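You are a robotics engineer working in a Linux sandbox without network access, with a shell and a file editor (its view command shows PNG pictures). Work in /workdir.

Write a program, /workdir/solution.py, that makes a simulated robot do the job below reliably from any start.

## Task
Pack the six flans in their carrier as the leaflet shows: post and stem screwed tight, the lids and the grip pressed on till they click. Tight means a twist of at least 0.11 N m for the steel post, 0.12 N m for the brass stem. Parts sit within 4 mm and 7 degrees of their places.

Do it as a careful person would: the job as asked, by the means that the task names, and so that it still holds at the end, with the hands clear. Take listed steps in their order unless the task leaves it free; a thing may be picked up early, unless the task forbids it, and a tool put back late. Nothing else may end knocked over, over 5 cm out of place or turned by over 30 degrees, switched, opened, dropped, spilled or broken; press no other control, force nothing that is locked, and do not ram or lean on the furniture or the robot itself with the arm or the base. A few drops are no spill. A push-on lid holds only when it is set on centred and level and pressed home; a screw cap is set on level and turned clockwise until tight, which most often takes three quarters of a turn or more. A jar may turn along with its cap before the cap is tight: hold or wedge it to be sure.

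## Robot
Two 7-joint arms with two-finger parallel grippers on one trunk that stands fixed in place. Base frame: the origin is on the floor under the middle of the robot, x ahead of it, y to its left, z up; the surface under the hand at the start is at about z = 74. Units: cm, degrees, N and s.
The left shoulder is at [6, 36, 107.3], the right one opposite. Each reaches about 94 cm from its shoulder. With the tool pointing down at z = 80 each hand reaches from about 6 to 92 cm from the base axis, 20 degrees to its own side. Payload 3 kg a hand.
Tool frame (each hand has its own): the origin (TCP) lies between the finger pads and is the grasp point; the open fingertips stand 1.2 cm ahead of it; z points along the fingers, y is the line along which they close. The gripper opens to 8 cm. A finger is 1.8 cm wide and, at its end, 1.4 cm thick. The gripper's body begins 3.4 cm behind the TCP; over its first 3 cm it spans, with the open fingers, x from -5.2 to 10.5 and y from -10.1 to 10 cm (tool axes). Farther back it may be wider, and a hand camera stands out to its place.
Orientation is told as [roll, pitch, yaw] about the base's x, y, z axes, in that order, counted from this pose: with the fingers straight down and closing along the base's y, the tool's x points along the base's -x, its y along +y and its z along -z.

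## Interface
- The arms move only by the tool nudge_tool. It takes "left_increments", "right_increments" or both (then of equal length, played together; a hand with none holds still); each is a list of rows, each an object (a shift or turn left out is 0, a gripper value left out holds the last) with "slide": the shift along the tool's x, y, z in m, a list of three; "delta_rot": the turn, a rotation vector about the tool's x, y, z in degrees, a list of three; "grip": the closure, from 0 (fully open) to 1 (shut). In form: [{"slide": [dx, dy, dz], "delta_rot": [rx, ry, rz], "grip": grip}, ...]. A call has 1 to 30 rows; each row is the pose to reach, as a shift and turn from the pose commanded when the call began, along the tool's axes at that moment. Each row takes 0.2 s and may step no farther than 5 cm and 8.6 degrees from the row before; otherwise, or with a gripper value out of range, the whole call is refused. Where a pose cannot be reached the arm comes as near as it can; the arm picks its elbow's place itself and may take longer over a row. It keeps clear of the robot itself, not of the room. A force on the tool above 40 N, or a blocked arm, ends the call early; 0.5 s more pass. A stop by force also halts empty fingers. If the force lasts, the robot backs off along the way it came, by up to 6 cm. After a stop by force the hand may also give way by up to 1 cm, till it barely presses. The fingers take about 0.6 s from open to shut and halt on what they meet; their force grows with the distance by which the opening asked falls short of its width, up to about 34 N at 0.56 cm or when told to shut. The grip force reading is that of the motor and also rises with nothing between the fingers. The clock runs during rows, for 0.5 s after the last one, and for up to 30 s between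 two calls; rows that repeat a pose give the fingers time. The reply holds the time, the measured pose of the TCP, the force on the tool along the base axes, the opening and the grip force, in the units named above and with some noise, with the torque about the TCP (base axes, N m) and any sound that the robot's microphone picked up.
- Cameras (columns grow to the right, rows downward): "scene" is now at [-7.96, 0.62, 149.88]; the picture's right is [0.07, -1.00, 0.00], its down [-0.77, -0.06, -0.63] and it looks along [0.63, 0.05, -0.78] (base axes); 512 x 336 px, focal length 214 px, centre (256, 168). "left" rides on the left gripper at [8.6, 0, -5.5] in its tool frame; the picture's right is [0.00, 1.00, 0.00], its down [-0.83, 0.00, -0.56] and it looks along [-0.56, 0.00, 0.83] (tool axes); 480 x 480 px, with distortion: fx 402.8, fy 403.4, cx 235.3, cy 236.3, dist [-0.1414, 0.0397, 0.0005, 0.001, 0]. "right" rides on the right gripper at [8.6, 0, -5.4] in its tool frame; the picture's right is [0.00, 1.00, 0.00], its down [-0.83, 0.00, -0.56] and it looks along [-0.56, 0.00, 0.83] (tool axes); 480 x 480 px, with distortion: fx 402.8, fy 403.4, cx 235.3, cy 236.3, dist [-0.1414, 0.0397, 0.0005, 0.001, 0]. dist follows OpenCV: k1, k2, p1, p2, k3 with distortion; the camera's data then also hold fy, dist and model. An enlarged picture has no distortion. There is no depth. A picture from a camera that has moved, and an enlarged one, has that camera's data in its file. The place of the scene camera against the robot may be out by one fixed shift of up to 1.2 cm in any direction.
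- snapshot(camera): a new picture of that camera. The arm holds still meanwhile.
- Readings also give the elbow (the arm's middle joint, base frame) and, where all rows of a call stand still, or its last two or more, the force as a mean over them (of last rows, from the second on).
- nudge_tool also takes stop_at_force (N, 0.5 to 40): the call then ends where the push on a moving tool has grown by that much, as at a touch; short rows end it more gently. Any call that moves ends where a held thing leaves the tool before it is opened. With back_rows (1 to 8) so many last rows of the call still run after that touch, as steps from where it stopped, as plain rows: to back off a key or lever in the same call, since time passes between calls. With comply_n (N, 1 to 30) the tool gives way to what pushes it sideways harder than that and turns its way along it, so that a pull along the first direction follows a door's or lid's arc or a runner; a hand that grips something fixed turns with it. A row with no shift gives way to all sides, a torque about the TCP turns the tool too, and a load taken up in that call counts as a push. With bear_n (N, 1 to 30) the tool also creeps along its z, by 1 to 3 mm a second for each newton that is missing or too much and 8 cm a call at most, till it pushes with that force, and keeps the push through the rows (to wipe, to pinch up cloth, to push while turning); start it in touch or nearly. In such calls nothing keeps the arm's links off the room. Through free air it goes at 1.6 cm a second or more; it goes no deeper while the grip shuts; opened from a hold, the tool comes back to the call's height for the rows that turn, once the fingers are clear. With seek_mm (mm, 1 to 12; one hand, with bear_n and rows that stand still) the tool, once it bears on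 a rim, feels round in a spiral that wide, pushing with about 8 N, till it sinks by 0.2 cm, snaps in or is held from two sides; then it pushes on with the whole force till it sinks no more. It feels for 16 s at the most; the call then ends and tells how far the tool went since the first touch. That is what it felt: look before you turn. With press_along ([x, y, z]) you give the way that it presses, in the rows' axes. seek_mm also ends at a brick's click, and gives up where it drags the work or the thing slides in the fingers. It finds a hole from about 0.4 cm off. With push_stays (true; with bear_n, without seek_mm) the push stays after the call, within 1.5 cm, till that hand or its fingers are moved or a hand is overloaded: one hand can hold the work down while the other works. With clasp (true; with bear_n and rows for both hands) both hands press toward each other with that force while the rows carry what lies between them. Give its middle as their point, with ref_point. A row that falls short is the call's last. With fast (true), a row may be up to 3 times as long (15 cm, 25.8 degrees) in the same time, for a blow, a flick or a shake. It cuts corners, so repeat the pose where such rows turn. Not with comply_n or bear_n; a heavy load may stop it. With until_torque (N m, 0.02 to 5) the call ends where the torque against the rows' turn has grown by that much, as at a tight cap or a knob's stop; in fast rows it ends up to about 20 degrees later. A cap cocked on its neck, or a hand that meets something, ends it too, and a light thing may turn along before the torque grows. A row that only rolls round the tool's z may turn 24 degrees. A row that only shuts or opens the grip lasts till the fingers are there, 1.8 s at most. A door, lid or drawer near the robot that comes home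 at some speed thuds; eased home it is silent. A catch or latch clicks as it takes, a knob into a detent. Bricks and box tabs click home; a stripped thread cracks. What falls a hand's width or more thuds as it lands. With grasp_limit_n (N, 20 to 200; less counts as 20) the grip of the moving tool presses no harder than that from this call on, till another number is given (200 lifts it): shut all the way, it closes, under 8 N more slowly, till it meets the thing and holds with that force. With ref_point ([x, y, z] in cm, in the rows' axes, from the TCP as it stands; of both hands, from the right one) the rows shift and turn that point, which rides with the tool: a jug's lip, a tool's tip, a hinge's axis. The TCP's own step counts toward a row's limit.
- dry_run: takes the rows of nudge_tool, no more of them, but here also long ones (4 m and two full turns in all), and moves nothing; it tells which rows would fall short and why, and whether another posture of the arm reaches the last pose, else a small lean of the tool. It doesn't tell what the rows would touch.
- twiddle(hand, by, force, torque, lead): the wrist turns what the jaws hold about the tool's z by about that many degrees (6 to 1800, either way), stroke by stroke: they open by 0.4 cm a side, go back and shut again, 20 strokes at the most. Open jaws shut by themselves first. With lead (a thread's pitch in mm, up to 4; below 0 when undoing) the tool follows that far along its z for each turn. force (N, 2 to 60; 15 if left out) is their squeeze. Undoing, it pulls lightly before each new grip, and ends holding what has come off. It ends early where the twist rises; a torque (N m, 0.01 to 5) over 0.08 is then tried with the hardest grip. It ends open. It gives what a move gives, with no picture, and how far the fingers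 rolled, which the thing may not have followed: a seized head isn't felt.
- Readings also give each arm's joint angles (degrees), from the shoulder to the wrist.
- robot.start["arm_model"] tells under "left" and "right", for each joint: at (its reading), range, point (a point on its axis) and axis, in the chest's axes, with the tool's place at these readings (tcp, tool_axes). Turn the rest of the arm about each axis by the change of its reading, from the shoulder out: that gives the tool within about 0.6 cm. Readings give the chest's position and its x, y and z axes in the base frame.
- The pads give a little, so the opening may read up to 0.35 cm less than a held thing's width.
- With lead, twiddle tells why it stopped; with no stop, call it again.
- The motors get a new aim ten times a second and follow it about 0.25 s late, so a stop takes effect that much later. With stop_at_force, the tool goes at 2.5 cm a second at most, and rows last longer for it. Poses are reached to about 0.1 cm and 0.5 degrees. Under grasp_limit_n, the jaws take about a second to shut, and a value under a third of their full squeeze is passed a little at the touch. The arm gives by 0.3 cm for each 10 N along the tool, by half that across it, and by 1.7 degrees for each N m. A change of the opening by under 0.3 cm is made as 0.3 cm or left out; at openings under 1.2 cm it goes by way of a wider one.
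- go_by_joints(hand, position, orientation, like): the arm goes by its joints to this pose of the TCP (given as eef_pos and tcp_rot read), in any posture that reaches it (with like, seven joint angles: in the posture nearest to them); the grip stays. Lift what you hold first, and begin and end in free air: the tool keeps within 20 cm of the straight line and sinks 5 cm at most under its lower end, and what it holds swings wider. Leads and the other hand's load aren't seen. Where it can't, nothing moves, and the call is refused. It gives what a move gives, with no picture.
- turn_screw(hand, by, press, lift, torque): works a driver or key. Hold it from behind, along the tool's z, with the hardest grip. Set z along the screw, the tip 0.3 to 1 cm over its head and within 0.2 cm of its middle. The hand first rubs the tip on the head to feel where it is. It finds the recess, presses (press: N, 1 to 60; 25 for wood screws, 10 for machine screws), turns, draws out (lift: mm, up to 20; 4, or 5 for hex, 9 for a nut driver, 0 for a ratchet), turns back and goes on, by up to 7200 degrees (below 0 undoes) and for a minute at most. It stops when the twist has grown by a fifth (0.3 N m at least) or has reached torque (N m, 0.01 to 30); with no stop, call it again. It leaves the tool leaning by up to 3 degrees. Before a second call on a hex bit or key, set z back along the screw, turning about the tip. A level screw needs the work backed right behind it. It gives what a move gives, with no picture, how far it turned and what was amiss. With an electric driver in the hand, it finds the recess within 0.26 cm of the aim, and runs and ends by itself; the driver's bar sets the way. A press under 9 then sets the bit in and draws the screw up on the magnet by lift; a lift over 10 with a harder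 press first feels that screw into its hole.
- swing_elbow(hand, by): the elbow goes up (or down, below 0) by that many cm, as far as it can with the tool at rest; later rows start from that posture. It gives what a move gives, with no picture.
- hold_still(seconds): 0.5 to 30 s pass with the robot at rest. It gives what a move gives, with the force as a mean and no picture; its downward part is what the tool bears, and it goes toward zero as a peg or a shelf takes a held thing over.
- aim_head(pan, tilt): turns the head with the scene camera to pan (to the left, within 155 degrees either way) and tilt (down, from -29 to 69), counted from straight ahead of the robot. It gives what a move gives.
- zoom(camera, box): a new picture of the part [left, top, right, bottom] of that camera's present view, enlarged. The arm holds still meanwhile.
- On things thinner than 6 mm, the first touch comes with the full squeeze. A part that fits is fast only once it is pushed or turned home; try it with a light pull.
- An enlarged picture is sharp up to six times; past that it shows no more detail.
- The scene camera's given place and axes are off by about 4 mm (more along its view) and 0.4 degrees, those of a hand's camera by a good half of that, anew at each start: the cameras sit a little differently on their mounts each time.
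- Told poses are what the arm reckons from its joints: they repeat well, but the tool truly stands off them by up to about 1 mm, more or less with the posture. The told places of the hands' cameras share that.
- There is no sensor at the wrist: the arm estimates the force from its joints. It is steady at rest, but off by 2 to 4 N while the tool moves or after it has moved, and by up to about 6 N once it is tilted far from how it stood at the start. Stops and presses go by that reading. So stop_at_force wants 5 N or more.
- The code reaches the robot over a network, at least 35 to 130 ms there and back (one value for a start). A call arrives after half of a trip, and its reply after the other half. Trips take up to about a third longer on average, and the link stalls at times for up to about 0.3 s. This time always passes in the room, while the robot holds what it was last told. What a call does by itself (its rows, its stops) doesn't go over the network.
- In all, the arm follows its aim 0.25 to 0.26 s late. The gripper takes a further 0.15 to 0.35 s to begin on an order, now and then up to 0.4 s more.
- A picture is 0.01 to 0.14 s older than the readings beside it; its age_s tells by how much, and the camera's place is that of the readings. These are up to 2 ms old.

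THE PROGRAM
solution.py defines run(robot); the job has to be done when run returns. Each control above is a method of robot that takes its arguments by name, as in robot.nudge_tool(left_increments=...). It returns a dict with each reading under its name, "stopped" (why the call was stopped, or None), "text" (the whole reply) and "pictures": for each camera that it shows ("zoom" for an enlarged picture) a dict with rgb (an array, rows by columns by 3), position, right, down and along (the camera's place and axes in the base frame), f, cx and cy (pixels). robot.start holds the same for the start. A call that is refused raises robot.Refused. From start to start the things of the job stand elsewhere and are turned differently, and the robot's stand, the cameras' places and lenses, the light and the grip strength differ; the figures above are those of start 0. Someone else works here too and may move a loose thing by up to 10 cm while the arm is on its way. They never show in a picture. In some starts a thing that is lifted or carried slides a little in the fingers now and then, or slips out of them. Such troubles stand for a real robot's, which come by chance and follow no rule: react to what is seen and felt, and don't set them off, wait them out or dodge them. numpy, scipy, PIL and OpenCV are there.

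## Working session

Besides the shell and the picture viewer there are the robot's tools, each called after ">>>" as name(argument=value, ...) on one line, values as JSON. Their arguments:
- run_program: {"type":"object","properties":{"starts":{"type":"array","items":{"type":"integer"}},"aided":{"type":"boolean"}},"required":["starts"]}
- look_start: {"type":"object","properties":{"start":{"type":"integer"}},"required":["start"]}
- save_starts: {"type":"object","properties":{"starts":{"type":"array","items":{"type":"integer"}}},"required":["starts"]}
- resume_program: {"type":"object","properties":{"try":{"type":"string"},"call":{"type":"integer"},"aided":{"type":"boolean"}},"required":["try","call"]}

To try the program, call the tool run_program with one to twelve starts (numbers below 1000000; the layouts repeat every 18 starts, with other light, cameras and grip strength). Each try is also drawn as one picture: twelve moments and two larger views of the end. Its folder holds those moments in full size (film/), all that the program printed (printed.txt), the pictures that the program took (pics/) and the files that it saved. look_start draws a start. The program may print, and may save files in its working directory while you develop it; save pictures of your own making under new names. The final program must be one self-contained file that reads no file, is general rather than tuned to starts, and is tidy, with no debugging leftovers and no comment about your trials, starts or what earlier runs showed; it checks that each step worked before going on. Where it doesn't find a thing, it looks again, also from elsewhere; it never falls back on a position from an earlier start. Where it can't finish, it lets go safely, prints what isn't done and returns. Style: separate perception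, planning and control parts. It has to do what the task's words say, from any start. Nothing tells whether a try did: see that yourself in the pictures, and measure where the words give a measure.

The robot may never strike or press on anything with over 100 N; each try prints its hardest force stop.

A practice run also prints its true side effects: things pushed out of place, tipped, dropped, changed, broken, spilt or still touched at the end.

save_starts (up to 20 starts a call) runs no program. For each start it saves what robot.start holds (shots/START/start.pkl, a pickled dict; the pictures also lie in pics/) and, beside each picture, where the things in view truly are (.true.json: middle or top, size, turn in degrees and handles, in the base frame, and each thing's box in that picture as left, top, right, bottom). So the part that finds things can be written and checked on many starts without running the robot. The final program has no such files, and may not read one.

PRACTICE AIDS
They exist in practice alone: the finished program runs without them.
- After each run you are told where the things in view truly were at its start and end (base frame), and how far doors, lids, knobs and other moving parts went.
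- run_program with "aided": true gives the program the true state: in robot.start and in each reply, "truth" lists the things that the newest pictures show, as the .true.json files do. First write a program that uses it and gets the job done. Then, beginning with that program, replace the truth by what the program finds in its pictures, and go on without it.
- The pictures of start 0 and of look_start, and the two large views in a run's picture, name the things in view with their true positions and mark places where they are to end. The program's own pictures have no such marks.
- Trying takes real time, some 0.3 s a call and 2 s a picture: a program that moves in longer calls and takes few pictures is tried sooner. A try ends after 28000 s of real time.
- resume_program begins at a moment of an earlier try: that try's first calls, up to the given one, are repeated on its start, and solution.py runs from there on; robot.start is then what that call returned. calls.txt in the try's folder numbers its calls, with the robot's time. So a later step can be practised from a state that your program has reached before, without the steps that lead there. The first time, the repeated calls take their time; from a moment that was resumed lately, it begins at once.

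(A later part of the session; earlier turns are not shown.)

```bash
cd /workdir && cat src/d_plan.py
```

```text
# ---------------------------------------------------------------------------
# Planning
# ---------------------------------------------------------------------------
# A hand's frame lies at the TCP with z up through the wrist, y along the
# closing of the fingers and the camera on its -x side.

SIDES = {"left": 1, "right": -1}
WRIST = 20.7
WRIST_OFFSET = 8.8
WRIST_RADIUS = 5.0
WRIST_REACH = (23.5, 71.0)
WRIST_TURN = 140.0
CROSSING = 32.0
SWING_IN = 60.0
STANDOFF = 7.0
RELEASE = 1.3
ROOM = 3.0
HOPELESS = 1000.0   # the cost of a plan that isn't worth trying
PITCH_RANGE = (-35, 85)
PITCHES = (0, -4, 4, -8, 8, -13, 13, -19, 19, -26, 26)


@dataclass
class Load:
    """A part in the fingers, its width there, its pose in the hand's frame, and where it can be put back."""
    part: Part
    width: float
    hold: Pose
    source: Pose


def shoulder(side):
    return np.array([6.0, 36.0 * SIDES[side], 107.3])


def rest_pose(side):
    return Pose.upright((45.0, 52.0 * SIDES[side]), 103.0)


def unwinding_pose(side):
    place = np.array([62.0, 20.0 * SIDES[side], 110.0])
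    return hand_pose(place, middle_yaw(side, place))


def middle_yaw(side, place):
    """The hand's yaw over a place when its last joint is in the middle of its range."""
    return bearing(place - shoulder(side)) - 45 * SIDES[side]


def hand_pose(place, yaw, pitch=0.0):
    return Pose(np.array(place, float), turn(yaw * UP) @ turn([0, pitch, 0]))


def stance(side, pose):
    """A hand pose as x, y, z, yaw, pitch, the yaw counted the way that the wrist can turn."""
    middle = middle_yaw(side, pose.origin)
    return np.r_[pose.origin, middle + wrap(pose.yaw - middle), pose.pitch]


def moved_to(side, pose, place):
    """The hand at another place, with the same yaw and pitch."""
    return hand_pose(place, *stance(side, pose)[3:])


def straight_path(side, start, goal, pace):
    """Hand poses from start to goal, at most pace (cm) and 8 degrees apart."""
    first, last = stance(side, start), stance(side, goal)
    change = last - first
    count = int(np.ceil(max(np.linalg.norm(change[:3]) / pace, np.linalg.norm(change[3:]) / 7.5, 1)))
    return [hand_pose(s[:3], s[3], s[4]) for s in np.linspace(first, last, count + 1)[1:]]


def overreach(side, pose):
    """By how much the wrist would be too far from the shoulder, or too near."""
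    axis = pose.axes[:, 2]
    arm = pose.origin + WRIST * axis - shoulder(side)
    length = np.hypot(np.linalg.norm(np.cross(arm, axis)) - WRIST_OFFSET, arm @ axis)
    return max(WRIST_REACH[0] - length, length - WRIST_REACH[1], 0.0)


def wrist_turn(side, pose):
    return abs(wrap(pose.yaw - middle_yaw(side, pose.origin)))


def crossing(side, pose):
    """How far a pose lies on the other arm's side."""
    return max(0.0, -SIDES[side] * pose.origin[1])


def swing_in(side, pose):
    """The angle by which the arm would point across the trunk."""
    return -SIDES[side] * bearing(pose.apply(WRIST * UP) - shoulder(side))


def wrist_bend(side, pose):
    """The axis about which the wrist is bent when the elbow is up. It shrinks as the wrist straightens."""
    forearm = 0.6 * (pose.apply(WRIST * UP) - shoulder(side)) - 24 * UP
    return np.cross(pose.axes[:, 2], forearm / np.linalg.norm(forearm))


def wrist_joints(side, pose):
    """The middles of the bulky joints behind the hand."""
    axis, across = pose.axes[:, 2], wrist_bend(side, pose)
    across /= np.linalg.norm(across) + 1e-9
    hinge = WRIST_OFFSET * np.cross(axis, across) + np.outer([-8, 0, 8], across)
    return pose.apply(WRIST * UP) + np.vstack([4 * axis, hinge])


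def strain(side, pose):
    """Zero where the arm can take this pose; otherwise it grows with the shortfall."""
    bend = wrist_bend(side, pose) @ heading(bearing(pose.origin - shoulder(side)) + 90)
    return (overreach(side, pose) + max(0.0, wrist_turn(side, pose) - WRIST_TURN) + 10 * max(0.0, 0.12 - bend)
            + max(0.0, crossing(side, pose) - CROSSING) + max(0.0, swing_in(side, pose) - SWING_IN))


def drawn_in(side, pose):
    """The pose, moved toward the shoulder as far as it takes to reach it."""
    inward = heading(bearing(shoulder(side) - pose.origin))
    return min((pose.shifted(by * inward) for by in range(12)), key=lambda near: overreach(side, near))


def finger_points(opening, sides=(-1, 1)):
    return np.vstack([lattice([-0.9, 0, 0.9], np.outer(sides, opening / 2 + np.array(spread)).ravel(), [z])
                      for z, spread in ((-1.2, (0, 1.4)), (0.9, (0, 1.4)), (2.1, (1.2, 2.7)), (3.3, (2.5, 4.2)))])


def hand_points(opening, load=None):
    """Points on the fingers, the gripper, its camera, the wrist and the load."""
    palm = lattice(np.linspace(-2.7, 2.7, 5), np.linspace(-10.2, 10.2, 19), [3.4])
    body = lattice([-2.7, 2.7], np.linspace(-10.2, 10.2, 11), [5.7, 8.0])
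    box = lattice([5.2], [-3, 0, 3], [4.5, 8.0])
    camera = lattice([-5.0, -8.0, -11.7], [-1.5, 1.5], [4.7, 9.0])
    points = [finger_points(opening), palm, body, box, camera, turned((4.8, 12.0), (5.0, 20.0), sides=12)]
    return np.vstack(points + ([load.hold.apply(load.part.body)] if load else []))


def sweep(side, points, poses):
    """The balls (x, y, z, radius) that these points of a hand, and its wrist, fill at these poses."""
    radii = np.append(np.zeros(len(points)), np.full(4, WRIST_RADIUS))
    return np.vstack([np.column_stack([np.vstack([pose.apply(points), wrist_joints(side, pose)]), radii])
                      for pose in poses])


def crowding(obstacles, balls):
    """A cost that grows as the balls come near the obstacles."""
    gaps = obstacles.gaps(balls[:, :3], balls[:, 3])
    return float(sum(weight * np.sum(np.maximum(wanted - gaps, 0) ** 2)
                     for wanted, weight in ((ROOM, 1), (1.2, 25), (0.2, 1000))))


def backed_off(pose, distance):
    return pose.shifted(distance * pose.axes[:, 2])


def standoff(part):
    """How far from its grasp the hand sees the whole part."""
    return STANDOFF + (4.0 if part is TIER else 0.0)


def grasp_poses(thing, pitch):
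    """(cost, hand pose) for the grasps that a thing offers to a hand with this pitch."""
    part = thing.part
    heights = {part.grasp + 0.8 * np.sin(np.radians(abs(pitch))): 0.0}
    if part is MOULD:
        heights[part.height + 0.3] = 6.0
    yaws = HUB_FLATS if part is TIER else np.arange(0, 360, part.symmetry)
    return [(cost, hand_pose(thing.pose.origin + height * UP, thing.pose.yaw + yaw, pitch))
            for height, cost in heights.items() for yaw in yaws]


def best_grasp(world, thing, side, home=None):
    """The cost and the pose of that hand's best way to take a thing that is to go home."""
    part = thing.part
    obstacles, points = world.obstacles(without=thing), hand_points(part.opening)
    best = (np.inf, None)
    for pitch in PITCHES[:1] if part in SCREWED else PITCHES:
        effort = 0.4 * abs(pitch) + 0.2 * crossing(side, thing.pose)
        if crossing(side, thing.pose) > CROSSING or best[0] < effort + 1:
            break
        if home and all(strain(side, pose) for _, pose in grasp_poses(Thing(part, home), pitch)):
            continue
        for cost, pose in grasp_poses(thing, pitch):
            cost += effort + (wrist_turn(side, pose) / 100) ** 2
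            way = [backed_off(pose, share * standoff(part)) for share in (0.0, 0.5, 1.0)]
            if cost < best[0] and not any(strain(side, step) for step in way):
                cost += crowding(obstacles, sweep(side, points, way))
                if cost < best[0]:
                    best = (cost, pose)
    return best


def choose_grasp(world, things, home, busy_side):
    """Which of these things to take, with which hand and in which pose.

    Easy ones go first, so do those on the side of their home and those that the growing carrier would shut in.
    """
    options = []
    for thing in things:
        distance = apart(thing.pose.origin, world.base.origin)
        urgency = max(0.0, 22 - distance) + (distance - apart(thing.pose.origin, home.origin) if home else 0.0)
        for side in SIDES:
            cost, pose = best_grasp(world, thing, side, home)
            options.append((cost + 2 * (side != busy_side) - urgency, thing, side, pose))
    cost, thing, side, pose = min(options, key=lambda option: option[0])
    return thing, side, pose if cost < 200 else None


def centred_hold(hand, thing):
    """A thing's pose in the hand's frame, once the fingers have centred it."""
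    hold = hand.inverse() @ thing.pose
    return Pose(hold.origin * [1, 0, 1], hold.axes)


def choose_slot(world, busy_side):
    """The open slot that is nearest to the thing that is best taken next."""
    slots = world.open_slots()
    things = world.things(slots[0].part)
    if len(slots) == 1 or not things:
        return slots[0]
    thing = choose_grasp(world, things, None, busy_side)[0]
    return min(slots, key=lambda slot: apart(world.home(slot).origin, thing.pose.origin))


def fallen_grips(thing):
    """(cost, height, width, opening of the fingers) for the places at which a fallen thing can be taken."""
    part = thing.part
    waists = part.waists if part.waists and thing.pose.tilt > 60 else [(part.grasp, part.width)]
    return [(10 * rank + cost, height, width, min(width + spare, 8.0))
            for rank, (height, width) in enumerate(waists) for cost, spare in ((0, 2.4), (20, 1.3))]


def setting_hold(part, hold, pitch, points):
    """The hold by which to set a part down with this pitch, and how far it drops for the hand to stay clear.

    It is the hold of an upright foot under the part's lowest point.
    """
    hand = hand_pose(np.zeros(3), 0, pitch)
    lowest = (hand @ hold).apply(part.body)[:, 2].min()
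    drop = max(0.0, lowest + 0.4 - hand.apply(points)[:, 2].min())
    return hand.inverse() @ Pose.upright((hand @ hold).origin, lowest - drop), drop


def righted_hold(thing, grasp, points):
    """A cost for how badly the hand can stand a thing on the table, and the hold by which it does so.

    A thing that would topple again is laid on its side, to be taken anew in the open.
    """
    part, hold = thing.part, grasp.inverse() @ thing.pose
    upright = -np.degrees(np.arctan2(hold.axes[0, 2], hold.axes[2, 2]))
    tipping = np.degrees(np.arctan2(part.radius, part.height / 2))
    options = [(np.inf, hold)]
    for aim, most, effort in ((upright, 1.0, 0.0), (upright - 90 * np.sign(upright), np.inf, 110.0)):
        for pitch in np.linspace(np.clip(aim, *PITCH_RANGE), 0, 18):
            lean = abs(aim - pitch) / tipping
            if lean > most:
                break
            righted, drop = setting_hold(part, hold, pitch, points)
            options.append((effort + 40 * lean ** 2 + 1500 * drop / tipping, righted))
            if not drop:
                break
    return min(options, key=lambda option: option[0])


def righting_grasps(thing, height, points):
    """(cost, hand pose, hold) for ways to take a fallen thing so that a turn of the wrist rights it."""
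    axis = thing.pose.axes[:, 2]
    for yaw in bearing(axis) + np.arange(0, 360, 15):
        roll = np.degrees(np.arcsin(min(1.0, abs(axis @ heading(yaw + 90)))))
        for pitch in range(PITCH_RANGE[0], 61, 5) if roll < 10 else ():
            for shy in (0.0, 0.5, 0.9):
                grasp = backed_off(hand_pose(thing.pose.apply(height * UP), yaw, pitch), shy)
                cost, hold = righted_hold(thing, grasp, points)
                yield cost + roll + 0.15 * (abs(pitch) + hold.tilt) + 8 * shy, grasp, hold


def choose_righting(world, thing):
    """The cost and the plan for taking a fallen thing: a hand, its pose and opening, and the load once righted."""
    obstacles = world.obstacles(without=thing)
    best = (HOPELESS, None)
    for extra, height, width, opening in fallen_grips(thing):
        points = hand_points(opening)
        grasps = righting_grasps(thing, height, points) if extra < best[0] else ()
        for effort, grasp, hold in sorted(grasps, key=lambda option: option[0]):
            way = [backed_off(grasp, share * STANDOFF) for share in (0.0, 0.25, 0.5, 1.0)]
            for side in SIDES:
                cost = extra + effort + (wrist_turn(side, grasp) / 70) ** 2 + 0.3 * crossing(side, grasp)
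                if cost < best[0] and not any(strain(side, step) for step in way):
                    cost += crowding(obstacles, sweep(side, points, way))
                    if cost < best[0]:
                        best = (cost, (side, grasp, opening, Load(thing.part, width, hold, thing.pose)))
                        choose_righting.last = (round(cost), height, opening, round(effort))  #DBG
    print('Righting', best[1] and (choose_righting.last, best[1][0], stance(*best[1][:2]).round(1)))  #DBG
    return best


def open_ways(obstacles, thing):
    """(cost, bearing, start, shift) for pushes by which a thing slides past what is around it toward the open."""
    rims = thing.pose.apply(thing.part.body)
    middle = np.append(thing.pose.apply(thing.part.height / 2 * UP)[:2], rims[:, 2].min())
    gaps = np.minimum(obstacles.gaps(rims), 0.0)
    for angle in bearing(thing.pose.axes[:, 2]) + np.arange(0, 360, 30):
        way = heading(angle)
        for length in np.arange(1.0, 9.0):
            if np.any(obstacles.gaps(rims + length * way) < gaps - 0.4):
                break
            if length in (3, 5, 8):
                cost = 200 + 12 * max(0.0, 10 - obstacles.room(middle + length * way))
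                yield cost, angle, middle + (np.min((rims - middle) @ way) - 0.5) * way, (length + 1) * way


def choose_shove(world, thing):
    """The cost and the plan for pushing a thing along the table: a hand, and the poses between which it moves."""
    obstacles, points = world.obstacles(without=thing), hand_points(0.0)
    ways = open_ways(obstacles, thing) if thing.pose.apply(thing.part.body)[:, 2].min() < TABLE + 2.4 else ()
    best = (HOPELESS, None)
    for effort, angle, back, push in sorted(ways, key=lambda option: option[0]):
        for yaw, pitch, _ in lattice(angle + np.arange(0, 360, 90), [0, -15, 15, -30, 30, 45], [0]):
            fingers = hand_pose(np.zeros(3), yaw, pitch).apply(finger_points(0.0)[:12])
            offset = (0.55 - fingers[:, 2].min()) * UP - np.max(fingers @ heading(angle)) * heading(angle)
            start = hand_pose(back + offset, yaw, pitch)
            way = [backed_off(start.shifted(share * push), by) for share in (0, 0.5, 1) for by in (0, STANDOFF)]
            for side in SIDES:
                cost = effort + 0.3 * abs(pitch) + (wrist_turn(side, start) / 70) ** 2 + 0.3 * crossing(side, start)
                if cost < best[0] and not any(strain(side, step) for step in way):
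                    cost += crowding(obstacles, sweep(side, points, way))
                    if cost < best[0]:
                        best = (cost, (side, start, start.shifted(push)))
    return best


def will_be_shut_in(world, thing, packed):
    """Whether a thing gets much harder to take once these slots are filled."""
    later = replace(world, packed=packed, tier=world.base.shifted(TIER_SLOT.offset))
    now, then = (min(best_grasp(state, thing, side)[0] for side in SIDES) for state in (world, later))
    return then > now + 10


def free_spot(world, side, hand, load):
    """A new place on the table for the load: with room around it, easy to reach and not far from the hand."""
    obstacles, span = world.obstacles(), load.part.radius + 7

    def effort(place):
        shortfall = overreach(side, Pose(place + 3 * UP)) + overreach(side, Pose(place + [6, 0, 12]))
        way = apart(place, hand.origin)
        return (2 * max(0.0, span - min(way, obstacles.room(place))) ** 2
                + 4 * max(0.0, 23 - apart(place, world.base.origin)) + 50 * shortfall + way / 2)

    best = (np.inf, None)
    for place in sorted(lattice(np.arange(36, 70, 3), SIDES[side] * np.arange(-10, 48, 3), [TABLE]), key=effort):
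        cost = effort(place)
        if cost < best[0]:
            cost += best_placing(obstacles, side, hand, load, Pose(place))[0]
        if cost < best[0]:
            best = (cost, Pose(place))
    return best[1]


def best_placing(obstacles, side, hand, load, home):
    """The cost and the yaw, counted from that of home, of the best way to set the load down there."""
    points = hand_points(load.width + RELEASE)

    def cost(yaw):
        pose = placing_pose(side, load, home, yaw)
        swing = abs(stance(side, pose)[3] - stance(side, hand)[3])
        twist = pose.tilt / 10 * (wrist_turn(side, pose) / 100) ** 2
        way = [pose, backed_off(pose, STANDOFF)]
        return (crowding(obstacles, sweep(side, points, way)) + 100 * max(strain(side, step) for step in way)
                + swing / 90 + twist)

    return min((cost(yaw), yaw) for yaw in range(0, 360, load.part.symmetry))


def placing_pose(side, load, home, yaw):
    pose = home @ Pose(np.zeros(3), turn(yaw * UP)) @ load.hold.inverse()
    return moved_to(side, pose, pose.origin)


def choose_viewpoints(world, place):
    """A hand, and poses from which its camera overlooks a place on the table from four sides."""
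    place = np.array([place[0], place[1], TABLE])
    side = min(SIDES, key=lambda side: apart(place, shoulder(side)))
    obstacles, points = world.obstacles(), hand_points(8.0)

    def cost(pose, yaw):
        return (crowding(obstacles, sweep(side, points, [pose])) + 100 * strain(side, pose)
                + apart(pose.origin, place - 8 * heading(yaw)) + abs(wrap(pose.yaw - yaw)) / 10)

    return side, [min((drawn_in(side, hand_pose(place - back * heading(yaw + by) + 26 * UP, yaw + by))
                       for back in (8, 4, 0, -4) for by in (0, -15, 15, -30, 30)), key=lambda pose: cost(pose, yaw))
                  for yaw in middle_yaw(side, place) + np.array([-130, -45, 45, 130])]


def holder_viewpoint(side, holder):
    """A pose from which the hand's camera sees the holder broadside."""
    poses = [holder @ hand_pose([0, -1.5 * way, 14.0], 90 * way) for way in (1, -1)]
    return drawn_in(side, min(poses, key=lambda pose: abs(pose.yaw) + 10 * strain(side, drawn_in(side, pose))))


def clear_height(obstacles, points, pose):
    """The pose, raised as far as it takes to leave room under the points."""
    for _ in range(30):
        if obstacles.clearance(pose.apply(points)) >= ROOM:
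            break
        pose = pose.shifted(0.5 * UP)
    return pose


def path_through(side, corners, pace):
    """Hand poses from the first corner on. The others come twice, so that the arm doesn't cut them."""
    return [pose for a, b in zip(corners, corners[1:]) for pose in (a, *straight_path(side, a, b, pace))][1:]


def level_routes(side, start, goal, gates):
    """Corners of level ways: straight or bent, and reaching the goal directly or from one of these sides."""
    first, last = stance(side, start), stance(side, goal)
    first[2] = last[2] = max(start.z, goal.z)
    for ending in [[last]] + [[last + np.r_[11 * heading(gate), 0, 0], last] for gate in gates]:
        sideways = np.r_[heading(bearing(ending[0] - first) + 90), 0, 0]
        for bend in (0, -7, 7, -14, 14, -22, 22):
            detour = [(first + ending[0]) / 2 + bend * sideways] if bend else []
            yield [hand_pose(s[:3], s[3], s[4]) for s in (first, *detour, *ending)]


def choose_route(obstacles, points, side, start, goal, load):
    """The corners of a level way from over the start to over the goal, at a height with room and within reach.

    A load is carried over bare table, where it would do no harm if it fell, rather than over things.
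    """
    options = []
    for corners in level_routes(side, start, goal, range(0, 360, 30) if load else ()):
        way = corners[:1] + path_through(side, corners, 2.5)
        effort = 0.3 * len(way)
        if load:
            effort += 2 * sum(obstacles.room(pose.origin) < load.part.radius + 1.5 for pose in way)
        options.append((effort, corners, way))
    best = (np.inf, None)
    for effort, corners, way in sorted(options, key=lambda option: option[0])[:30]:
        swept = sweep(side, points, way)
        for rise in sorted(range(-int(abs(start.z - goal.z)), 25), key=abs):
            cost = effort + 0.25 * abs(rise) + 20 * max(overreach(side, pose.shifted(rise * UP)) for pose in way)
            if cost < best[0]:
                cost += 3 * crowding(obstacles, swept + [0, 0, rise, 0])
            if cost < best[0]:
                best = (cost, [corner.shifted(rise * UP) for corner in corners])
            if effort + 0.25 * abs(rise) >= best[0]:
                break
    return best[1]
```

```bash
cd /workdir && cat src/e_ctrl.py
```

```text
# ---------------------------------------------------------------------------
# Control
# ---------------------------------------------------------------------------

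TO_TOOL = np.array([-1.0, 1.0, -1.0])   # from the hand's frame to the robot's tool frame
EASY_POSTURE = [0, 15, 0, 110, 0, 55, -45]
FINGERTIP = 1.2
THREAD_PITCH_MM = 1.25
TIGHT = 0.22
PRESSES = (12, 17, 22, 26, 30)


class Cameras:
    """Takes pictures, each with the correction found for its camera."""

    def __init__(self, robot):
        self.robot = robot
        self.corrections = {name: np.zeros(6) for name in ("scene", *SIDES)}

    def aim(self, pan, tilt):
        self.robot.aim_head(pan=pan, tilt=tilt)

    def look(self, camera):
        return View(self.robot.snapshot(camera=camera)["pictures"][camera], self.corrections[camera])

    def enlarge(self, wide, points):
        """An enlarged scene picture of the part of the wide one that shows these points."""
        pixels = np.clip(wide.project(points), 0, wide.size)
        box = [int(value) for value in (*pixels.min(axis=0), *pixels.max(axis=0))]
        return View(self.robot.zoom(camera="scene", box=box)["pictures"]["zoom"], self.corrections["scene"])


class Arm:
    """One arm with its gripper. Both arms share the newest readings."""

    def __init__(self, robot, side, readings):
        self.robot, self.side, self.readings = robot, side, readings
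        self.load = None
        self.clicked = False    # whether a click was heard since the load was taken

    @property
    def pose(self):
        axes = Rotation.from_euler("xyz", self.readings[f"{self.side}_tcp_rot"], degrees=True).as_matrix()
        return Pose(np.array(self.readings[f"{self.side}_eef_pos"], float), axes)

    @property
    def opening(self):
        return self.readings[f"{self.side}_gripper_width"]

    @property
    def elbow_inset(self):
        """How far the elbow stands from the shoulder toward the head."""
        return SIDES[self.side] * (shoulder(self.side)[1] - self.readings[f"{self.side}_elbow"][1])

    @property
    def wound(self):
        """Whether the shoulder has come near the end of its turn."""
        return abs(self.readings[f"{self.side}_joint angles"][0]) > 110

    @property
    def points(self):
        return hand_points(self.opening, self.load)

    def grips(self, width):
        return abs(self.opening - width) < 0.25 + 0.12 * width

    def command(self, control, **arguments):
        try:
            reply = control(**arguments)
        except self.robot.Refused as refusal:
            raise Mishap(f"the {self.side} arm refused a move: {refusal}") from refusal
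        self.readings.update(reply)
        self.clicked |= bool(re.search(r"heard.*(snap|click)", reply["text"]))
        if self.load and not self.clicked and ("left the tool" in reply["text"] or not self.grips(self.load.width)):
            name, self.load = self.load.part.name, None
            raise Slip(f"the {name} slipped out of the fingers")
        return reply

    def send(self, rows, **options):
        return self.command(self.robot.nudge_tool, **{f"{self.side}_increments": rows}, **options)

    def move(self, corners, pace, **options):
        """Moves straight from pose to pose. Returns why it was stopped, or None."""
        way, stopped = path_through(self.side, [self.pose, *corners], pace), None
        while way and not stopped:
            way[:1] = straight_path(self.side, self.pose, way[0], pace)
            steps = [self.pose.inverse() @ pose for pose in way[:30]]
            rows = [{"slide": (TO_TOOL * step.origin / 100).tolist(),
                     "delta_rot": (TO_TOOL * Rotation.from_matrix(step.axes).as_rotvec(degrees=True)).tolist()}
                    for step in steps]
            stopped = self.send(rows, **options)["stopped"]
            way = way[30:] if self.miss(way[:30][-1]) < 0.8 else []
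        return stopped

    def miss(self, goal):
        """How far the fingers, or a point 7 cm from them, are from where the goal has them."""
        marks = np.vstack([np.zeros(3), np.diag([7.0, 7.0, -7.0])])
        return float(np.linalg.norm(self.pose.apply(marks) - goal.apply(marks), axis=1).max())

    def reach(self, goal, pace=4.0, within=0.5, by_way_of=()):
        """Goes to a pose through free air."""
        for corners in (by_way_of, (), ()):
            if self.miss(goal) <= within:
                return
            stopped = self.move([*corners, goal], pace)
            if stopped:
                raise Mishap(f"the {self.side} arm was stopped: {stopped}")
            if self.miss(goal) > within + 1.2:
                break
        if self.miss(goal) > within + 0.5:
            raise Shortfall(f"the {self.side} arm fell short of its aim")

    def unwind(self):
        """Brings the arm, high over the table, into a posture far from the ends of its joints."""
        pose = unwinding_pose(self.side)
        self.rise_to(pose.z)
        self.command(self.robot.go_by_joints, hand=self.side, position=pose.origin.tolist(),
                     orientation=[0, 0, pose.yaw], like=EASY_POSTURE)

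    def rise_to(self, z):
        if z > self.pose.z + 0.3:
            self.move([self.pose.at_height(z)], pace=2.0)

    def feel_toward(self, goal, pace, force=5.0):
        """Moves slowly toward a pose. Returns whether it met something on the way."""
        return bool(self.move([goal], pace, stop_at_force=force))

    def touch_down(self, goal):
        """Lowers the hand till it bears on something. Returns how far above the goal that is.

        The force reading is rough, so an early stop is only believed if it comes again.
        """
        for _ in range(2):
            if self.pose.z > goal.z + 0.35:
                self.feel_toward(goal.shifted(-0.7 * UP), 0.2)
        return self.pose.z - goal.z

    def set_opening(self, opening):
        self.load = None
        if abs(self.opening - opening) > 0.25:
            self.send([{"grip": float(np.clip(1 - opening / 8, 0, 1))}])

    def lower_beside(self, part, grasp):
        """Lowers the fingers to a pose beside a part, feeling for anything in their way."""
        if self.feel_toward(grasp, 0.5, force=6.0) and self.miss(grasp) > 0.4:
            raise Mishap(f"the fingers met something on their way to the {part.name}")

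    def pinch(self, part, width):
        self.clicked = False
        if self.send([{"grip": 1.0}], grasp_limit_n=part.squeeze)["stopped"] or not self.grips(width):
            raise Mishap(f"the fingers got no hold of the {part.name}")

    def press(self, force, **options):
        """Pushes straight down with this force."""
        if self.pose.tilt > 3:
            options["press_along"] = (TO_TOOL * (-UP @ self.pose.axes)).tolist()
        self.send([{}] * 6, bear_n=force, **options)

    def press_home(self):
        """Pushes harder and harder till the load clicks. Returns whether it did."""
        lowest = self.pose.z - 1.2
        for force in PRESSES:
            if not self.clicked and self.pose.z > lowest:
                self.press(force, comply_n=2)
        return self.clicked

    def screw_down(self):
        """Turns what is between the fingers clockwise and lets go. Returns whether it came tight."""
        self.load = None
        for _ in range(3):
            stopped = self.command(self.robot.twiddle, hand=self.side, by=1800, force=20,
                                   torque=TIGHT, lead=THREAD_PITCH_MM)["stopped"]
            if stopped:
                return "torque asked" in stopped
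        return False


class Hands:
    """Both arms: one works while the other rests out of its way."""

    def __init__(self, robot, world):
        readings = dict(robot.start)
        self.world = world
        self.arms = {side: Arm(robot, side, readings) for side in SIDES}
        self.arm = self.arms["left"]

    def spread(self):
        for side, arm in self.arms.items():
            arm.reach(rest_pose(side))

    def travel(self, goal, within=0.5):
        """Takes the working hand to a pose, past the things on the table."""
        try:
            self.follow_route(goal, within)
            cramped = self.arm.wound and not self.arm.load
        except Shortfall:
            print('Shortfall')  #DBG
            cramped = True
        if cramped:
            print('Unwind')  #DBG
            self.arm.unwind()
            self.follow_route(goal, within)

    def follow_route(self, goal, within):
        arm = self.arm
        if arm.miss(goal) > within:
            route = choose_route(self.world.obstacles(), arm.points, arm.side, arm.pose, goal, arm.load)
            arm.reach(goal, within=within, by_way_of=route)

    def rest(self):
        self.travel(rest_pose(self.arm.side))

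    def withdraw(self):
        """Rests both arms so that the head can see the table."""
        self.rest()
        for side, arm in self.arms.items():
            if arm.elbow_inset > 7:
                self.use(side).unwind()
                self.rest()

    def use(self, side):
        if side != self.arm.side:
            self.rest()
            self.arm = self.arms[side]
        return self.arm
```

```bash
cd /workdir && cat src/f_job.py
```

```text
# ---------------------------------------------------------------------------
# The job: looking
# ---------------------------------------------------------------------------

HEAD_AIMS = ((0, 48), (12, 44), (-12, 44), (0, 54))
QUARTERS = [Pose.upright((x, y), TABLE) for x in (41, 79) for y in (32, -32)]
PATCHES = lattice([42, 61, 80], [-50, -30, -10, 10, 30, 50], [TABLE])


class Scout:
    """Takes the cameras where they are needed and keeps the world up to date."""

    def __init__(self, robot, hands, world):
        self.cameras, self.hands, self.world = Cameras(robot), hands, world

    def get_bearings(self):
        """Calibrates all cameras on the base, and finds the parts."""
        self.hands.spread()
        self.sight_fixtures()
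        for side in SIDES:
            self.calibrate_hand(side)
        self.hands.withdraw()
        base = self.world.base
        wide = self.sight_fixtures()
        shift = base.origin - self.world.base.origin
        if np.linalg.norm(shift) < 3.5:
            self.cameras.corrections["scene"][:3] += shift @ wide.axes
            self.world.base, self.world.leaflet = base, self.world.leaflet.shifted(shift)
        self.survey()
        self.search_table(self.world.base.origin)

    def sight_fixtures(self):
        cameras, world = self.cameras, self.world
        for aim in HEAD_AIMS:
            cameras.aim(*aim)
            wide = cameras.look("scene")
            leaflet = find_leaflet(cameras.enlarge(wide, lattice([68, 104], [-45, 45], [TABLE, 102])))
            base = leaflet and find_base(cameras.enlarge(wide, lattice([32, 100], [-42, 42], [TABLE])), leaflet)
            if base:
                world.leaflet, world.base = leaflet, base
                return wide
        raise Mishap("the leaflet or the base is nowhere to be seen")

    def calibrate_hand(self, side):
        self.hands.use(side)
        for height in (14, 16, 18):
            pictures = [self.sight_bare_base(height, SIDES[side] * swing) for swing in (110, 0, -110)]
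            correction = calibrate(pictures, self.world.base)
            if correction is not None:
                self.cameras.corrections[side] = correction
                self.sight_deck(height, self.hands.arm.pose)
                return
        raise Mishap(f"the {side} camera's pictures of the base don't agree")

    def sight_bare_base(self, height, swing):
        world, side = self.world, self.hands.arm.side
        for higher in (0, 0, 3, 6):
            over = world.base.origin + (height + higher) * UP
            self.hands.travel(drawn_in(side, hand_pose(over, middle_yaw(side, over) + swing)))
            view = self.cameras.look(side)
            base = find_bare_base(view, world.base)
            if base:
                world.base = base
                if apart(base.origin, over) < 2.5:
                    return view.picture
        raise Mishap(f"the {side} camera doesn't show the base")

    def survey(self):
        """Finds the loose things anew, as far as the head can see them."""
        self.hands.withdraw()
        cameras, world = self.cameras, self.world
        wide = cameras.look("scene")
        world.loose = [thing for thing in world.loose if thing.fallen or thing.part in SCREWED
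                       or not world.in_plain_sight(wide.position, thing.pose.origin + UP, 2.0)]
        find_missing(world, [(cameras.enlarge(wide, quarter.apply(lattice([-24, 24], [-38, 38], [0, 6]))),
                              quarter, (21, 34)) for quarter in QUARTERS])

    def search(self, places):
        """Looks for missing things with the hands' cameras, at one place after the other."""
        for place in places:
            if not any(self.world.missing(part) for part in PARTS):
                return
            side, viewpoints = choose_viewpoints(self.world, place)
            arm, views = self.hands.use(side), []
            arm.set_opening(8.0)
            for viewpoint in viewpoints:
                self.hands.travel(viewpoint, within=1.5)
                views.append(self.cameras.look(side))
                for finger in (-1, 1):
                    views[-1].ignore(arm.pose.apply(finger_points(arm.opening, finger)))
            find_strays(views, self.world, place)

    def search_table(self, near):
        self.search(sorted(PATCHES, key=lambda patch: apart(patch, near) + 10 * (patch[1] * near[1] < 0)))

    def sight_deck(self, height, like=None):
        """Looks down on the carrier, with the hand turned like that, and notes where it stands."""
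        world, arm = self.world, self.hands.arm
        if not like:
            middle = middle_yaw(arm.side, world.deck.origin)
            like = hand_pose(world.deck.origin, middle + np.clip(wrap(arm.pose.yaw - middle), -120, 120))
        for _ in range(4):
            over = moved_to(arm.side, like, world.deck.origin + height * UP)
            self.hands.travel(drawn_in(arm.side, clear_height(world.obstacles(), arm.points, over)))
            view = self.cameras.look(arm.side)
            if arm.load:
                self.sight_load(view)
            deck = find_deck(view, world, tilt=2.0 if world.tier else 0.01)
            if not deck:
                height += 4
                continue
            world.set_deck(deck)
            if apart(deck.origin, over.origin) < 1.0:
                return view
        raise Mishap("the carrier isn't in view")

    def sight_thing(self, thing):
        """Notes where a loose thing stands now."""
        world = self.world
        pose = find_again(self.cameras.look(self.hands.arm.side), world, thing)
        if not pose:
            world.forget(thing)
            raise Mishap(f"the {thing.part.name} isn't where it was")
        if thing.part in world.racked:
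            world.set_holder(pose @ thing.pose.inverse() @ world.holder)
        thing.pose = pose

    def still_stands(self, thing):
        """Whether a thing is under the open fingers, where it was seen last."""
        return bool(find_at(self.cameras.look(self.hands.arm.side), thing.part, thing.pose))

    def sight_load(self, view):
        """Notes how the load sits in the fingers. Returns how far it has slid."""
        arm = self.hands.arm
        pose = arm.pose @ arm.load.hold
        slide = 0.0 if arm.load.part in SCREWED else find_slide(view, arm.load.part, pose)
        if slide > 0.3:
            print('Slide', round(slide, 2))  #DBG
            arm.load.hold = arm.pose.inverse() @ pose.shifted(-slide * UP)
        return slide

    def sight_seat(self):
        """From just over a slot, notes where the load and the carrier are. Returns whether that is settled."""
        world, arm = self.world, self.hands.arm
        view = self.cameras.look(arm.side)
        self.sight_load(view)
        if arm.load.part is TIER:
            return True
        view.ignore((arm.pose @ arm.load.hold).apply(arm.load.part.body))
        view.ignore(arm.pose.apply(finger_points(arm.opening)))
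        deck = confirm_deck(view, world)
        if deck:
            world.set_deck(deck)
        return bool(deck)


# ---------------------------------------------------------------------------
# The job: packing
# ---------------------------------------------------------------------------

ATTEMPTS = 8
TIER_GIVE = 0.3     # how far the loose tier dips under a mould that is set down on it
TIER_SKEW = 1.5


class Packer:
    """Takes the leaflet's steps one by one, and checks each of them."""

    def __init__(self, robot):
        self.world = World()
        self.hands = Hands(robot, self.world)
        self.scout = Scout(robot, self.hands, self.world)
        self.last_hold = None   # the side and pose of the hand that brought the last part

    @property
    def arm(self):
        return self.hands.arm

    def run(self):
        to_do = list(SLOTS)
        try:
            self.scout.get_bearings()
            while to_do:
                slot = choose_slot(self.world, self.arm.side)
                self.pack(slot)
                to_do.remove(slot)
            print("The six flans are packed.")
        except (Mishap, DeadEnd) as trouble:
            print(f"Giving up: {trouble}. Not done: {', '.join(slot.part.name for slot in to_do)}.")
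        self.leave()

    def pack(self, slot):
        setback = None
        for _ in range(ATTEMPTS):
            try:
                if setback:
                    self.recover(slot, setback)
                if slot not in self.world.packed:
                    self.keep_grip_free(slot)
                    self.pick(slot.part, self.world.home(slot))
                    self.seat(slot)
                self.check(slot)
                return
            except Mishap as mishap:
                print(f"Setback: {mishap}.")
                setback = mishap
        raise DeadEnd(f"the {slot.part.name} isn't in its place after {ATTEMPTS} attempts")

    # -- taking and putting down

    def pick(self, part, home=None):
        thing, grasp = self.approach(part, home)
        arm = self.arm
        arm.reach(backed_off(grasp, part.height - part.grasp + 2.0), pace=2.5, within=0.15)
        if part not in SCREWED and not self.scout.still_stands(thing):
            self.world.forget(thing)
            raise Mishap(f"the {part.name} isn't under the fingers")
        arm.lower_beside(part, grasp)
        self.world.take(thing)
        arm.pinch(part, part.width)
        arm.load = Load(part, part.width, centred_hold(arm.pose, thing), thing.pose)
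        arm.reach(grasp.shifted(2.5 * UP), pace=1.0)
        if self.scout.sight_load(self.scout.cameras.look(arm.side)) > 0.5:
            raise Mishap(f"the {part.name} slid in the fingers")

    def approach(self, part, home):
        """Brings an open hand over such a part. Returns the thing and the grasp for it."""
        world = self.world
        things = [thing for thing in world.things(part) if not thing.fallen]
        if not things:
            raise Mishap(f"no standing {part.name} is in sight")
        for _ in range(4):
            thing, side, grasp = choose_grasp(world, things, home, self.arm.side)
            if not grasp:
                if part not in SCREWED:
                    self.shove(thing)
                raise Mishap(f"there was no room to take the {part.name}")
            things, before = [thing], thing.pose
            if part is TIER and side != self.arm.side:
                # The tier will hide the carrier from the hand that brings it.
                self.hands.use(side)
                self.scout.sight_deck(17.0)
            self.hands.use(side).set_opening(part.opening)
            self.hands.travel(holder_viewpoint(side, world.holder) if part in world.racked
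                              else backed_off(grasp, standoff(part)))
            if part in world.racked or part not in SCREWED:
                self.scout.sight_thing(thing)
            if apart(thing.pose.origin, before.origin) < 1.2 and abs(wrap(thing.pose.yaw - before.yaw)) < 6:
                grasp = thing.pose @ before.inverse() @ grasp
                self.hands.travel(backed_off(grasp, standoff(part)), within=1.5)
                return thing, grasp
        raise Mishap(f"the {part.name} doesn't stay put")

    def set_down(self, place):
        """Stands the load on the table or in the holder. Returns it as a loose thing."""
        world, arm, load, part = self.world, self.arm, self.arm.load, self.arm.load.part
        opening = min(load.width + 2.0, 8.0)
        _, yaw = best_placing(world.obstacles(), arm.side, arm.pose, load, place)
        goal = placing_pose(arm.side, load, place, yaw)
        if arm.miss(goal.at_height(arm.pose.z)) > 0.6 or arm.pose.z > goal.z + 3:
            self.hands.travel(goal.shifted(3.0 * UP), within=0.15)
        arm.touch_down(goal)
        thing = world.put(part, Pose.upright((arm.pose @ load.hold).origin, place.z, place.yaw + yaw))
        arm.set_opening(opening)
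        arm.move([backed_off(goal, part.height - part.grasp + 2.5 + goal.tilt / 20)], pace=2.0)
        return thing

    def stand_up(self, thing, side, grasp, opening, load):
        """Picks up a fallen thing, stands it on a free part of the table, and looks how it has come to rest."""
        world, arm = self.world, self.hands.use(side)
        arm.set_opening(opening)
        self.hands.travel(backed_off(grasp, STANDOFF), within=0.15)
        world.take(thing)
        load.source = free_spot(world, side, grasp, load)
        arm.lower_beside(load.part, grasp)
        arm.pinch(load.part, load.width)
        arm.load = load
        arm.reach(grasp.shifted(2.5 * UP), pace=1.0)
        world.forget(self.set_down(load.source))
        self.scout.search([load.source.origin])

    def shove(self, thing):
        """Pushes a thing that the fingers can't get round toward the open, and looks where it has come to rest."""
        _, push = choose_shove(self.world, thing)
        if not push:
            self.world.forget(thing)
            raise Mishap(f"no hand can get at the {thing.part.name}")
        side, start, end = push
        print('Shove', round(_), side, stance(side, start).round(1), (end.origin - start.origin).round(1))  #DBG
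        arm = self.hands.use(side)
        arm.set_opening(0.0)
        self.hands.travel(backed_off(start, STANDOFF), within=0.15)
        self.world.forget(thing)
        arm.lower_beside(thing.part, start)
        arm.feel_toward(end, 0.4, force=6.0)
        arm.move([backed_off(arm.pose, STANDOFF)], pace=2.0)
        self.scout.search([end.origin])

    def stand_up_all(self):
        for _ in range(3):
            for thing in [thing for thing in self.world.loose if thing.fallen]:
                cost, righting = choose_righting(self.world, thing)
                if cost < choose_shove(self.world, thing)[0]:
                    self.stand_up(thing, *righting)
                else:
                    self.shove(thing)

    def keep_grip_free(self, slot):
        """Before a level is built, moves the grip aside if that level would shut it in."""
        world = self.world
        if slot is TIER_SLOT or not world.packed:
            built = SLOTS[:-1] if world.packed else SLOTS[:SLOTS.index(TIER_SLOT)]
            if any(will_be_shut_in(world, grip, built) for grip in world.things(GRIP)):
                self.pick(GRIP)
                self.set_down(free_spot(world, self.arm.side, self.arm.pose, self.arm.load))

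    # -- fitting

    def seat(self, slot):
        """Sets the load in its slot, makes it fast and lets go of it."""
        world, arm, part = self.world, self.arm, slot.part
        _, yaw = best_placing(world.obstacles(), arm.side, arm.pose, arm.load, world.home(slot))

        def goal(above=0.0):
            return placing_pose(arm.side, arm.load, world.home(slot), yaw).shifted(above * UP)

        def is_down():
            return arm.clicked or arm.pose.z < goal(part.gap - TIER_GIVE * (slot.on_tier and part is MOULD)).z

        self.last_hold = (arm.side, goal())
        self.hands.travel(goal(part.entry + 0.9))
        if not self.scout.sight_seat():
            print('Resight')  #DBG
            self.scout.sight_deck(13.0, goal())
            self.hands.travel(goal(part.entry + 0.9))
        arm.reach(goal(part.entry + 0.6), within=0.13)
        arm.feel_toward(goal(-0.6), 0.25)
        print(part.name, 'gap', round(arm.pose.z - goal().z, 2))  #DBG
        if not is_down():
            arm.press(9, seek_mm=4)
            print('Seek', part.name, round(arm.pose.z - goal().z, 2))  #DBG
            if not is_down():
                raise Mishap(f"the {part.name} doesn't find its seat")
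        if part in PRESSED and not arm.press_home():
            raise Mishap(f"the {part.name} didn't click")
        world.pack(slot)
        if part in SCREWED and arm.screw_down():
            world.tight.append(slot)
        self.let_go(slot)

    def let_go(self, slot):
        arm = self.arm
        self.last_hold = (arm.side, arm.pose)
        arm.set_opening(slot.part.width + RELEASE)
        arm.rise_to(self.world.home(slot).z + slot.part.height + 2.4)

    def take_hold(self, slot, proud=0.0):
        """Closes the fingers again on the part that was brought last, which stands so far above its place."""
        (side, like), part = self.last_hold, slot.part
        arm = self.hands.use(side)
        grasp = moved_to(side, like, self.world.home(slot).origin + (part.grasp + proud) * UP)
        arm.set_opening(part.opening)
        self.hands.travel(grasp.shifted((part.height - part.grasp + 2.4) * UP), within=0.15)
        arm.lower_beside(part, grasp)
        arm.pinch(part, part.width)

    # -- checking

    def check(self, slot):
        if slot.part in SCREWED:
            self.check_screwed(slot)
        else:
            self.check_by_sight(slot)
        if slot is TIER_SLOT or any(later.part is STEM for later in self.world.open_slots()):
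            self.line_up_tier(slot)

    def check_by_sight(self, slot):
        for height in (17.0, 21.0):
            view = self.scout.sight_deck(height)
            if find_at(view, slot.part, self.world.home(slot)):
                return
        if slot.part is MOULD:
            self.world.packed.remove(slot)
        raise Mishap(f"the {slot.part.name} doesn't show in its place")

    def check_screwed(self, slot):
        """Touches the top of the post or stem to feel that it is down, and tightens it if need be."""
        world = self.world
        for _ in range(2):
            self.scout.sight_deck(17.0)
            arm = self.arm
            top = moved_to(arm.side, arm.pose, world.home(slot).origin + (slot.part.height + FINGERTIP) * UP)
            self.hands.travel(top.shifted(1.2 * UP))
            arm.set_opening(0.0)
            proud = arm.touch_down(top)
            print(slot.part.name, 'proud', round(proud, 2))  #DBG
            arm.rise_to(top.z + 2.0)
            if proud < -0.5:
                world.packed.remove(slot)
                raise Mishap(f"the {slot.part.name} isn't on its thread")
            if proud < 0.35 and slot in world.tight:
                return
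            print('Again', slot.part.name, round(proud, 2))  #DBG
            self.take_hold(slot, max(proud, 0.0))
            if self.arm.screw_down():
                world.tight.append(slot)
            self.let_go(slot)
        raise Mishap(f"the {slot.part.name} isn't screwed down tight")

    def line_up_tier(self, handle):
        """Turns the tier, by its hub or by a lid's knob, till its rings stand over those of the base."""
        world = self.world
        for _ in range(3):
            print('Skew' if abs(world.skew) > TIER_SKEW else 'skew', round(world.skew, 1))  #DBG
            if abs(world.skew) < TIER_SKEW:
                return
            self.take_hold(handle)
            post = Pose(world.tier.origin)
            back = post @ Pose.upright((0, 0), 0, -world.skew) @ post.inverse()
            self.arm.feel_toward(back @ self.arm.pose, 0.1, force=8.0)
            self.let_go(handle)
            self.scout.sight_deck(17.0)
        if abs(world.skew) > 3 * TIER_SKEW:
            raise Mishap("the tier doesn't line up with the base")

    # -- setbacks

    def clear_hand(self):
        """Puts back what the hand holds, and lifts it clear."""
        arm = self.arm
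        if arm.load:
            if apart(arm.pose.origin, arm.load.source.origin) > 2:
                arm.rise_to(arm.pose.z + arm.load.part.entry + 1.0)
            self.set_down(arm.load.source)
        arm.set_opening(float(np.clip(arm.opening + 1.2, 3.0, 8.0)))
        arm.rise_to(min(arm.pose.z + 7.0, rest_pose(arm.side).z))

    def recover(self, slot, setback):
        """Clears the hand, finds all things anew, and stands up those that have fallen."""
        self.clear_hand()
        here = self.arm.pose.origin
        self.scout.search([here])
        if isinstance(setback, Slip):
            self.follow_up_slip(slot, here)
        self.scout.survey()
        self.stand_up_all()
        self.scout.search_table(here)
        if slot not in self.world.packed and not self.world.things(slot.part):
            raise DeadEnd(f"no {slot.part.name} is to be found on the table")
        self.stand_up_all()
        self.scout.sight_deck(17.0)

    def follow_up_slip(self, slot, here):
        """Notes a part that has dropped straight into its slot. The next steps check on it."""
        world, part = self.world, slot.part
        fallen = next((thing for thing in world.things(part) if thing.fallen), None)
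        if fallen and fallen.pose.tilt < 10 and part not in PRESSED:
            here = fallen.pose.origin
        elif fallen or part not in SCREWED or not world.missing(part):
            return
        if apart(here, world.home(slot).origin) < 0.6:
            world.pack(slot)
            world.loose = [thing for thing in world.loose if thing is not fallen]

    def leave(self):
        try:
            if self.world.base:
                self.clear_hand()
                self.hands.rest()
        except Mishap as mishap:
            print(f"The hand isn't back at rest: {mishap}.")


def run(robot):
    Packer(robot).run()
```

```bash
cd /workdir && cat dev/t26.py && cat dev/inject2.py && cat dev/ed.py && ls runs | tail -30 && nproc
```

```text
exec(open('dev/tf.py').read())
rec=[]
def out(*a):
    if a[0]==' way': rec.append(a[2:])
sol.print=out
for run,G in groups(sys.argv[1]):
    e=G[-1]
    try: w0=world(e)
    except Exception: continue
    T={t['name']:t for g in G for t in g['truth']}
    for p in (POST,STEM):
        if not w0.missing(p) or p in w0.racked or 'racked' not in e or e.get('place') is None: continue
        w=world(e); V=views_of(G); hide_behind_carrier(V,w); rec.clear()
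        t=T.get(p.name); near=t and np.abs(np.subtract(t['centre'],e['place']))[:2].max()<17
        if is_in_socket(V,w,p): print(run[:3],run[-3:],e['n'],p.name[-4:],'socket',t and t['centre'][2],flush=True); continue
        f=find_fallen(V,w,p,e['place'])
        ok=lambda q: bool(t) and np.linalg.norm(q.apply(p.height/2*UP)-t['centre'])<0.9
        res='OK' if f and ok(f.pose) else 'FALSE' if f else 'MISS' if near else 'none'
        print(run[:3],run[-3:],e['n'],p.name[-4:],res,*[f"{'T' if ok(q) else 'f'}({s:.2f} {m:.2f})" for q,s,m in rec],flush=True)

# ---- practice only: let go of loads on the way, to exercise the recovery
_RATE = {MOULD: 0.1, LID: 0.05, POST: 1.0, TIER: 0.0, STEM: 0.8, GRIP: 1.0}
_send = Arm.send; _state = {}
def _send2(self, rows, **options):
    spy = self.robot
    if 'rng' not in _state: _state['rng'] = np.random.default_rng(_SEED + int(np.asarray(spy.start['pictures']['scene']['rgb']).sum())); _state['done'] = set()
    rng = _state['rng']; k = len(_jobs[-1].world.packed)
    names = [f.name for f in traceback.extract_stack()]
    if self.load and len(rows) > 5 and 'seat' in names and 'travel' in names and k not in _state['done']:
        _state['done'].add(k)
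        if rng.random() < _RATE[self.load.part]:
            at = int(rng.integers(0, max(2, len(rows) // 3)))
            if rng.random() < 0.65:
                want = rng.uniform(11, 14); d = [apart(self.pose.apply(TO_TOOL * np.array(r['slide']) * 100), _jobs[-1].world.base.origin) for r in rows]
                at = max(0, int(np.argmin(np.abs(np.array(d) - want))) - 1)
            rows = [dict(r, grip=max(0.0, 1 - (self.opening + 1.0) / 8)) if i >= at else r for i, r in enumerate(rows[:at + 2])]
            name = self.load.part.name; self.load = None
            _send(self, rows, **options); spy.hold_still(seconds=1)
            t = min([t for t in spy.T if t['name'].split()[-1] == name.split()[-1]], key=lambda t: apart(t['centre'], self.pose.origin) - 20 * (t['tilt'] > 3), default=None)
            print('DROP', k, name, self.pose.origin.round(0), 'r', round(apart(self.pose.origin, _jobs[-1].world.base.origin)), '->', t and (t['centre'], t['tilt']))
            raise Slip('dropped')
    return _send(self, rows, **options)
Arm.send = _send2
_QUIET = True; _SEED = 3
def sub(p,*pairs):
    p='/workdir/'+p; s=open(p).read()
    for a,b in pairs:
        assert s.count(a)==1,(p,a,s.count(a))
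        s=s.replace(a,b)
    open(p,'w').write(s)
def between(p,a,b,new):
    p='/workdir/'+p; s=open(p).read(); i=s.index(a); j=s.index(b,i+1) if b else len(s)
    open(p,'w').write(s[:i]+new+s[j:])
031_start138
031_start139
031_start140
031_start141
031_start142
031_start143
031_start144
031_start145
031_start146
031_start147
032_start148
032_start149
032_start150
032_start151
032_start152
032_start153
032_start154
032_start155
032_start156
032_start157
032_start158
032_start159
033_start160
033_start161
033_start162
033_start163
033_start164
033_start165
033_start166
033_start172
2
```

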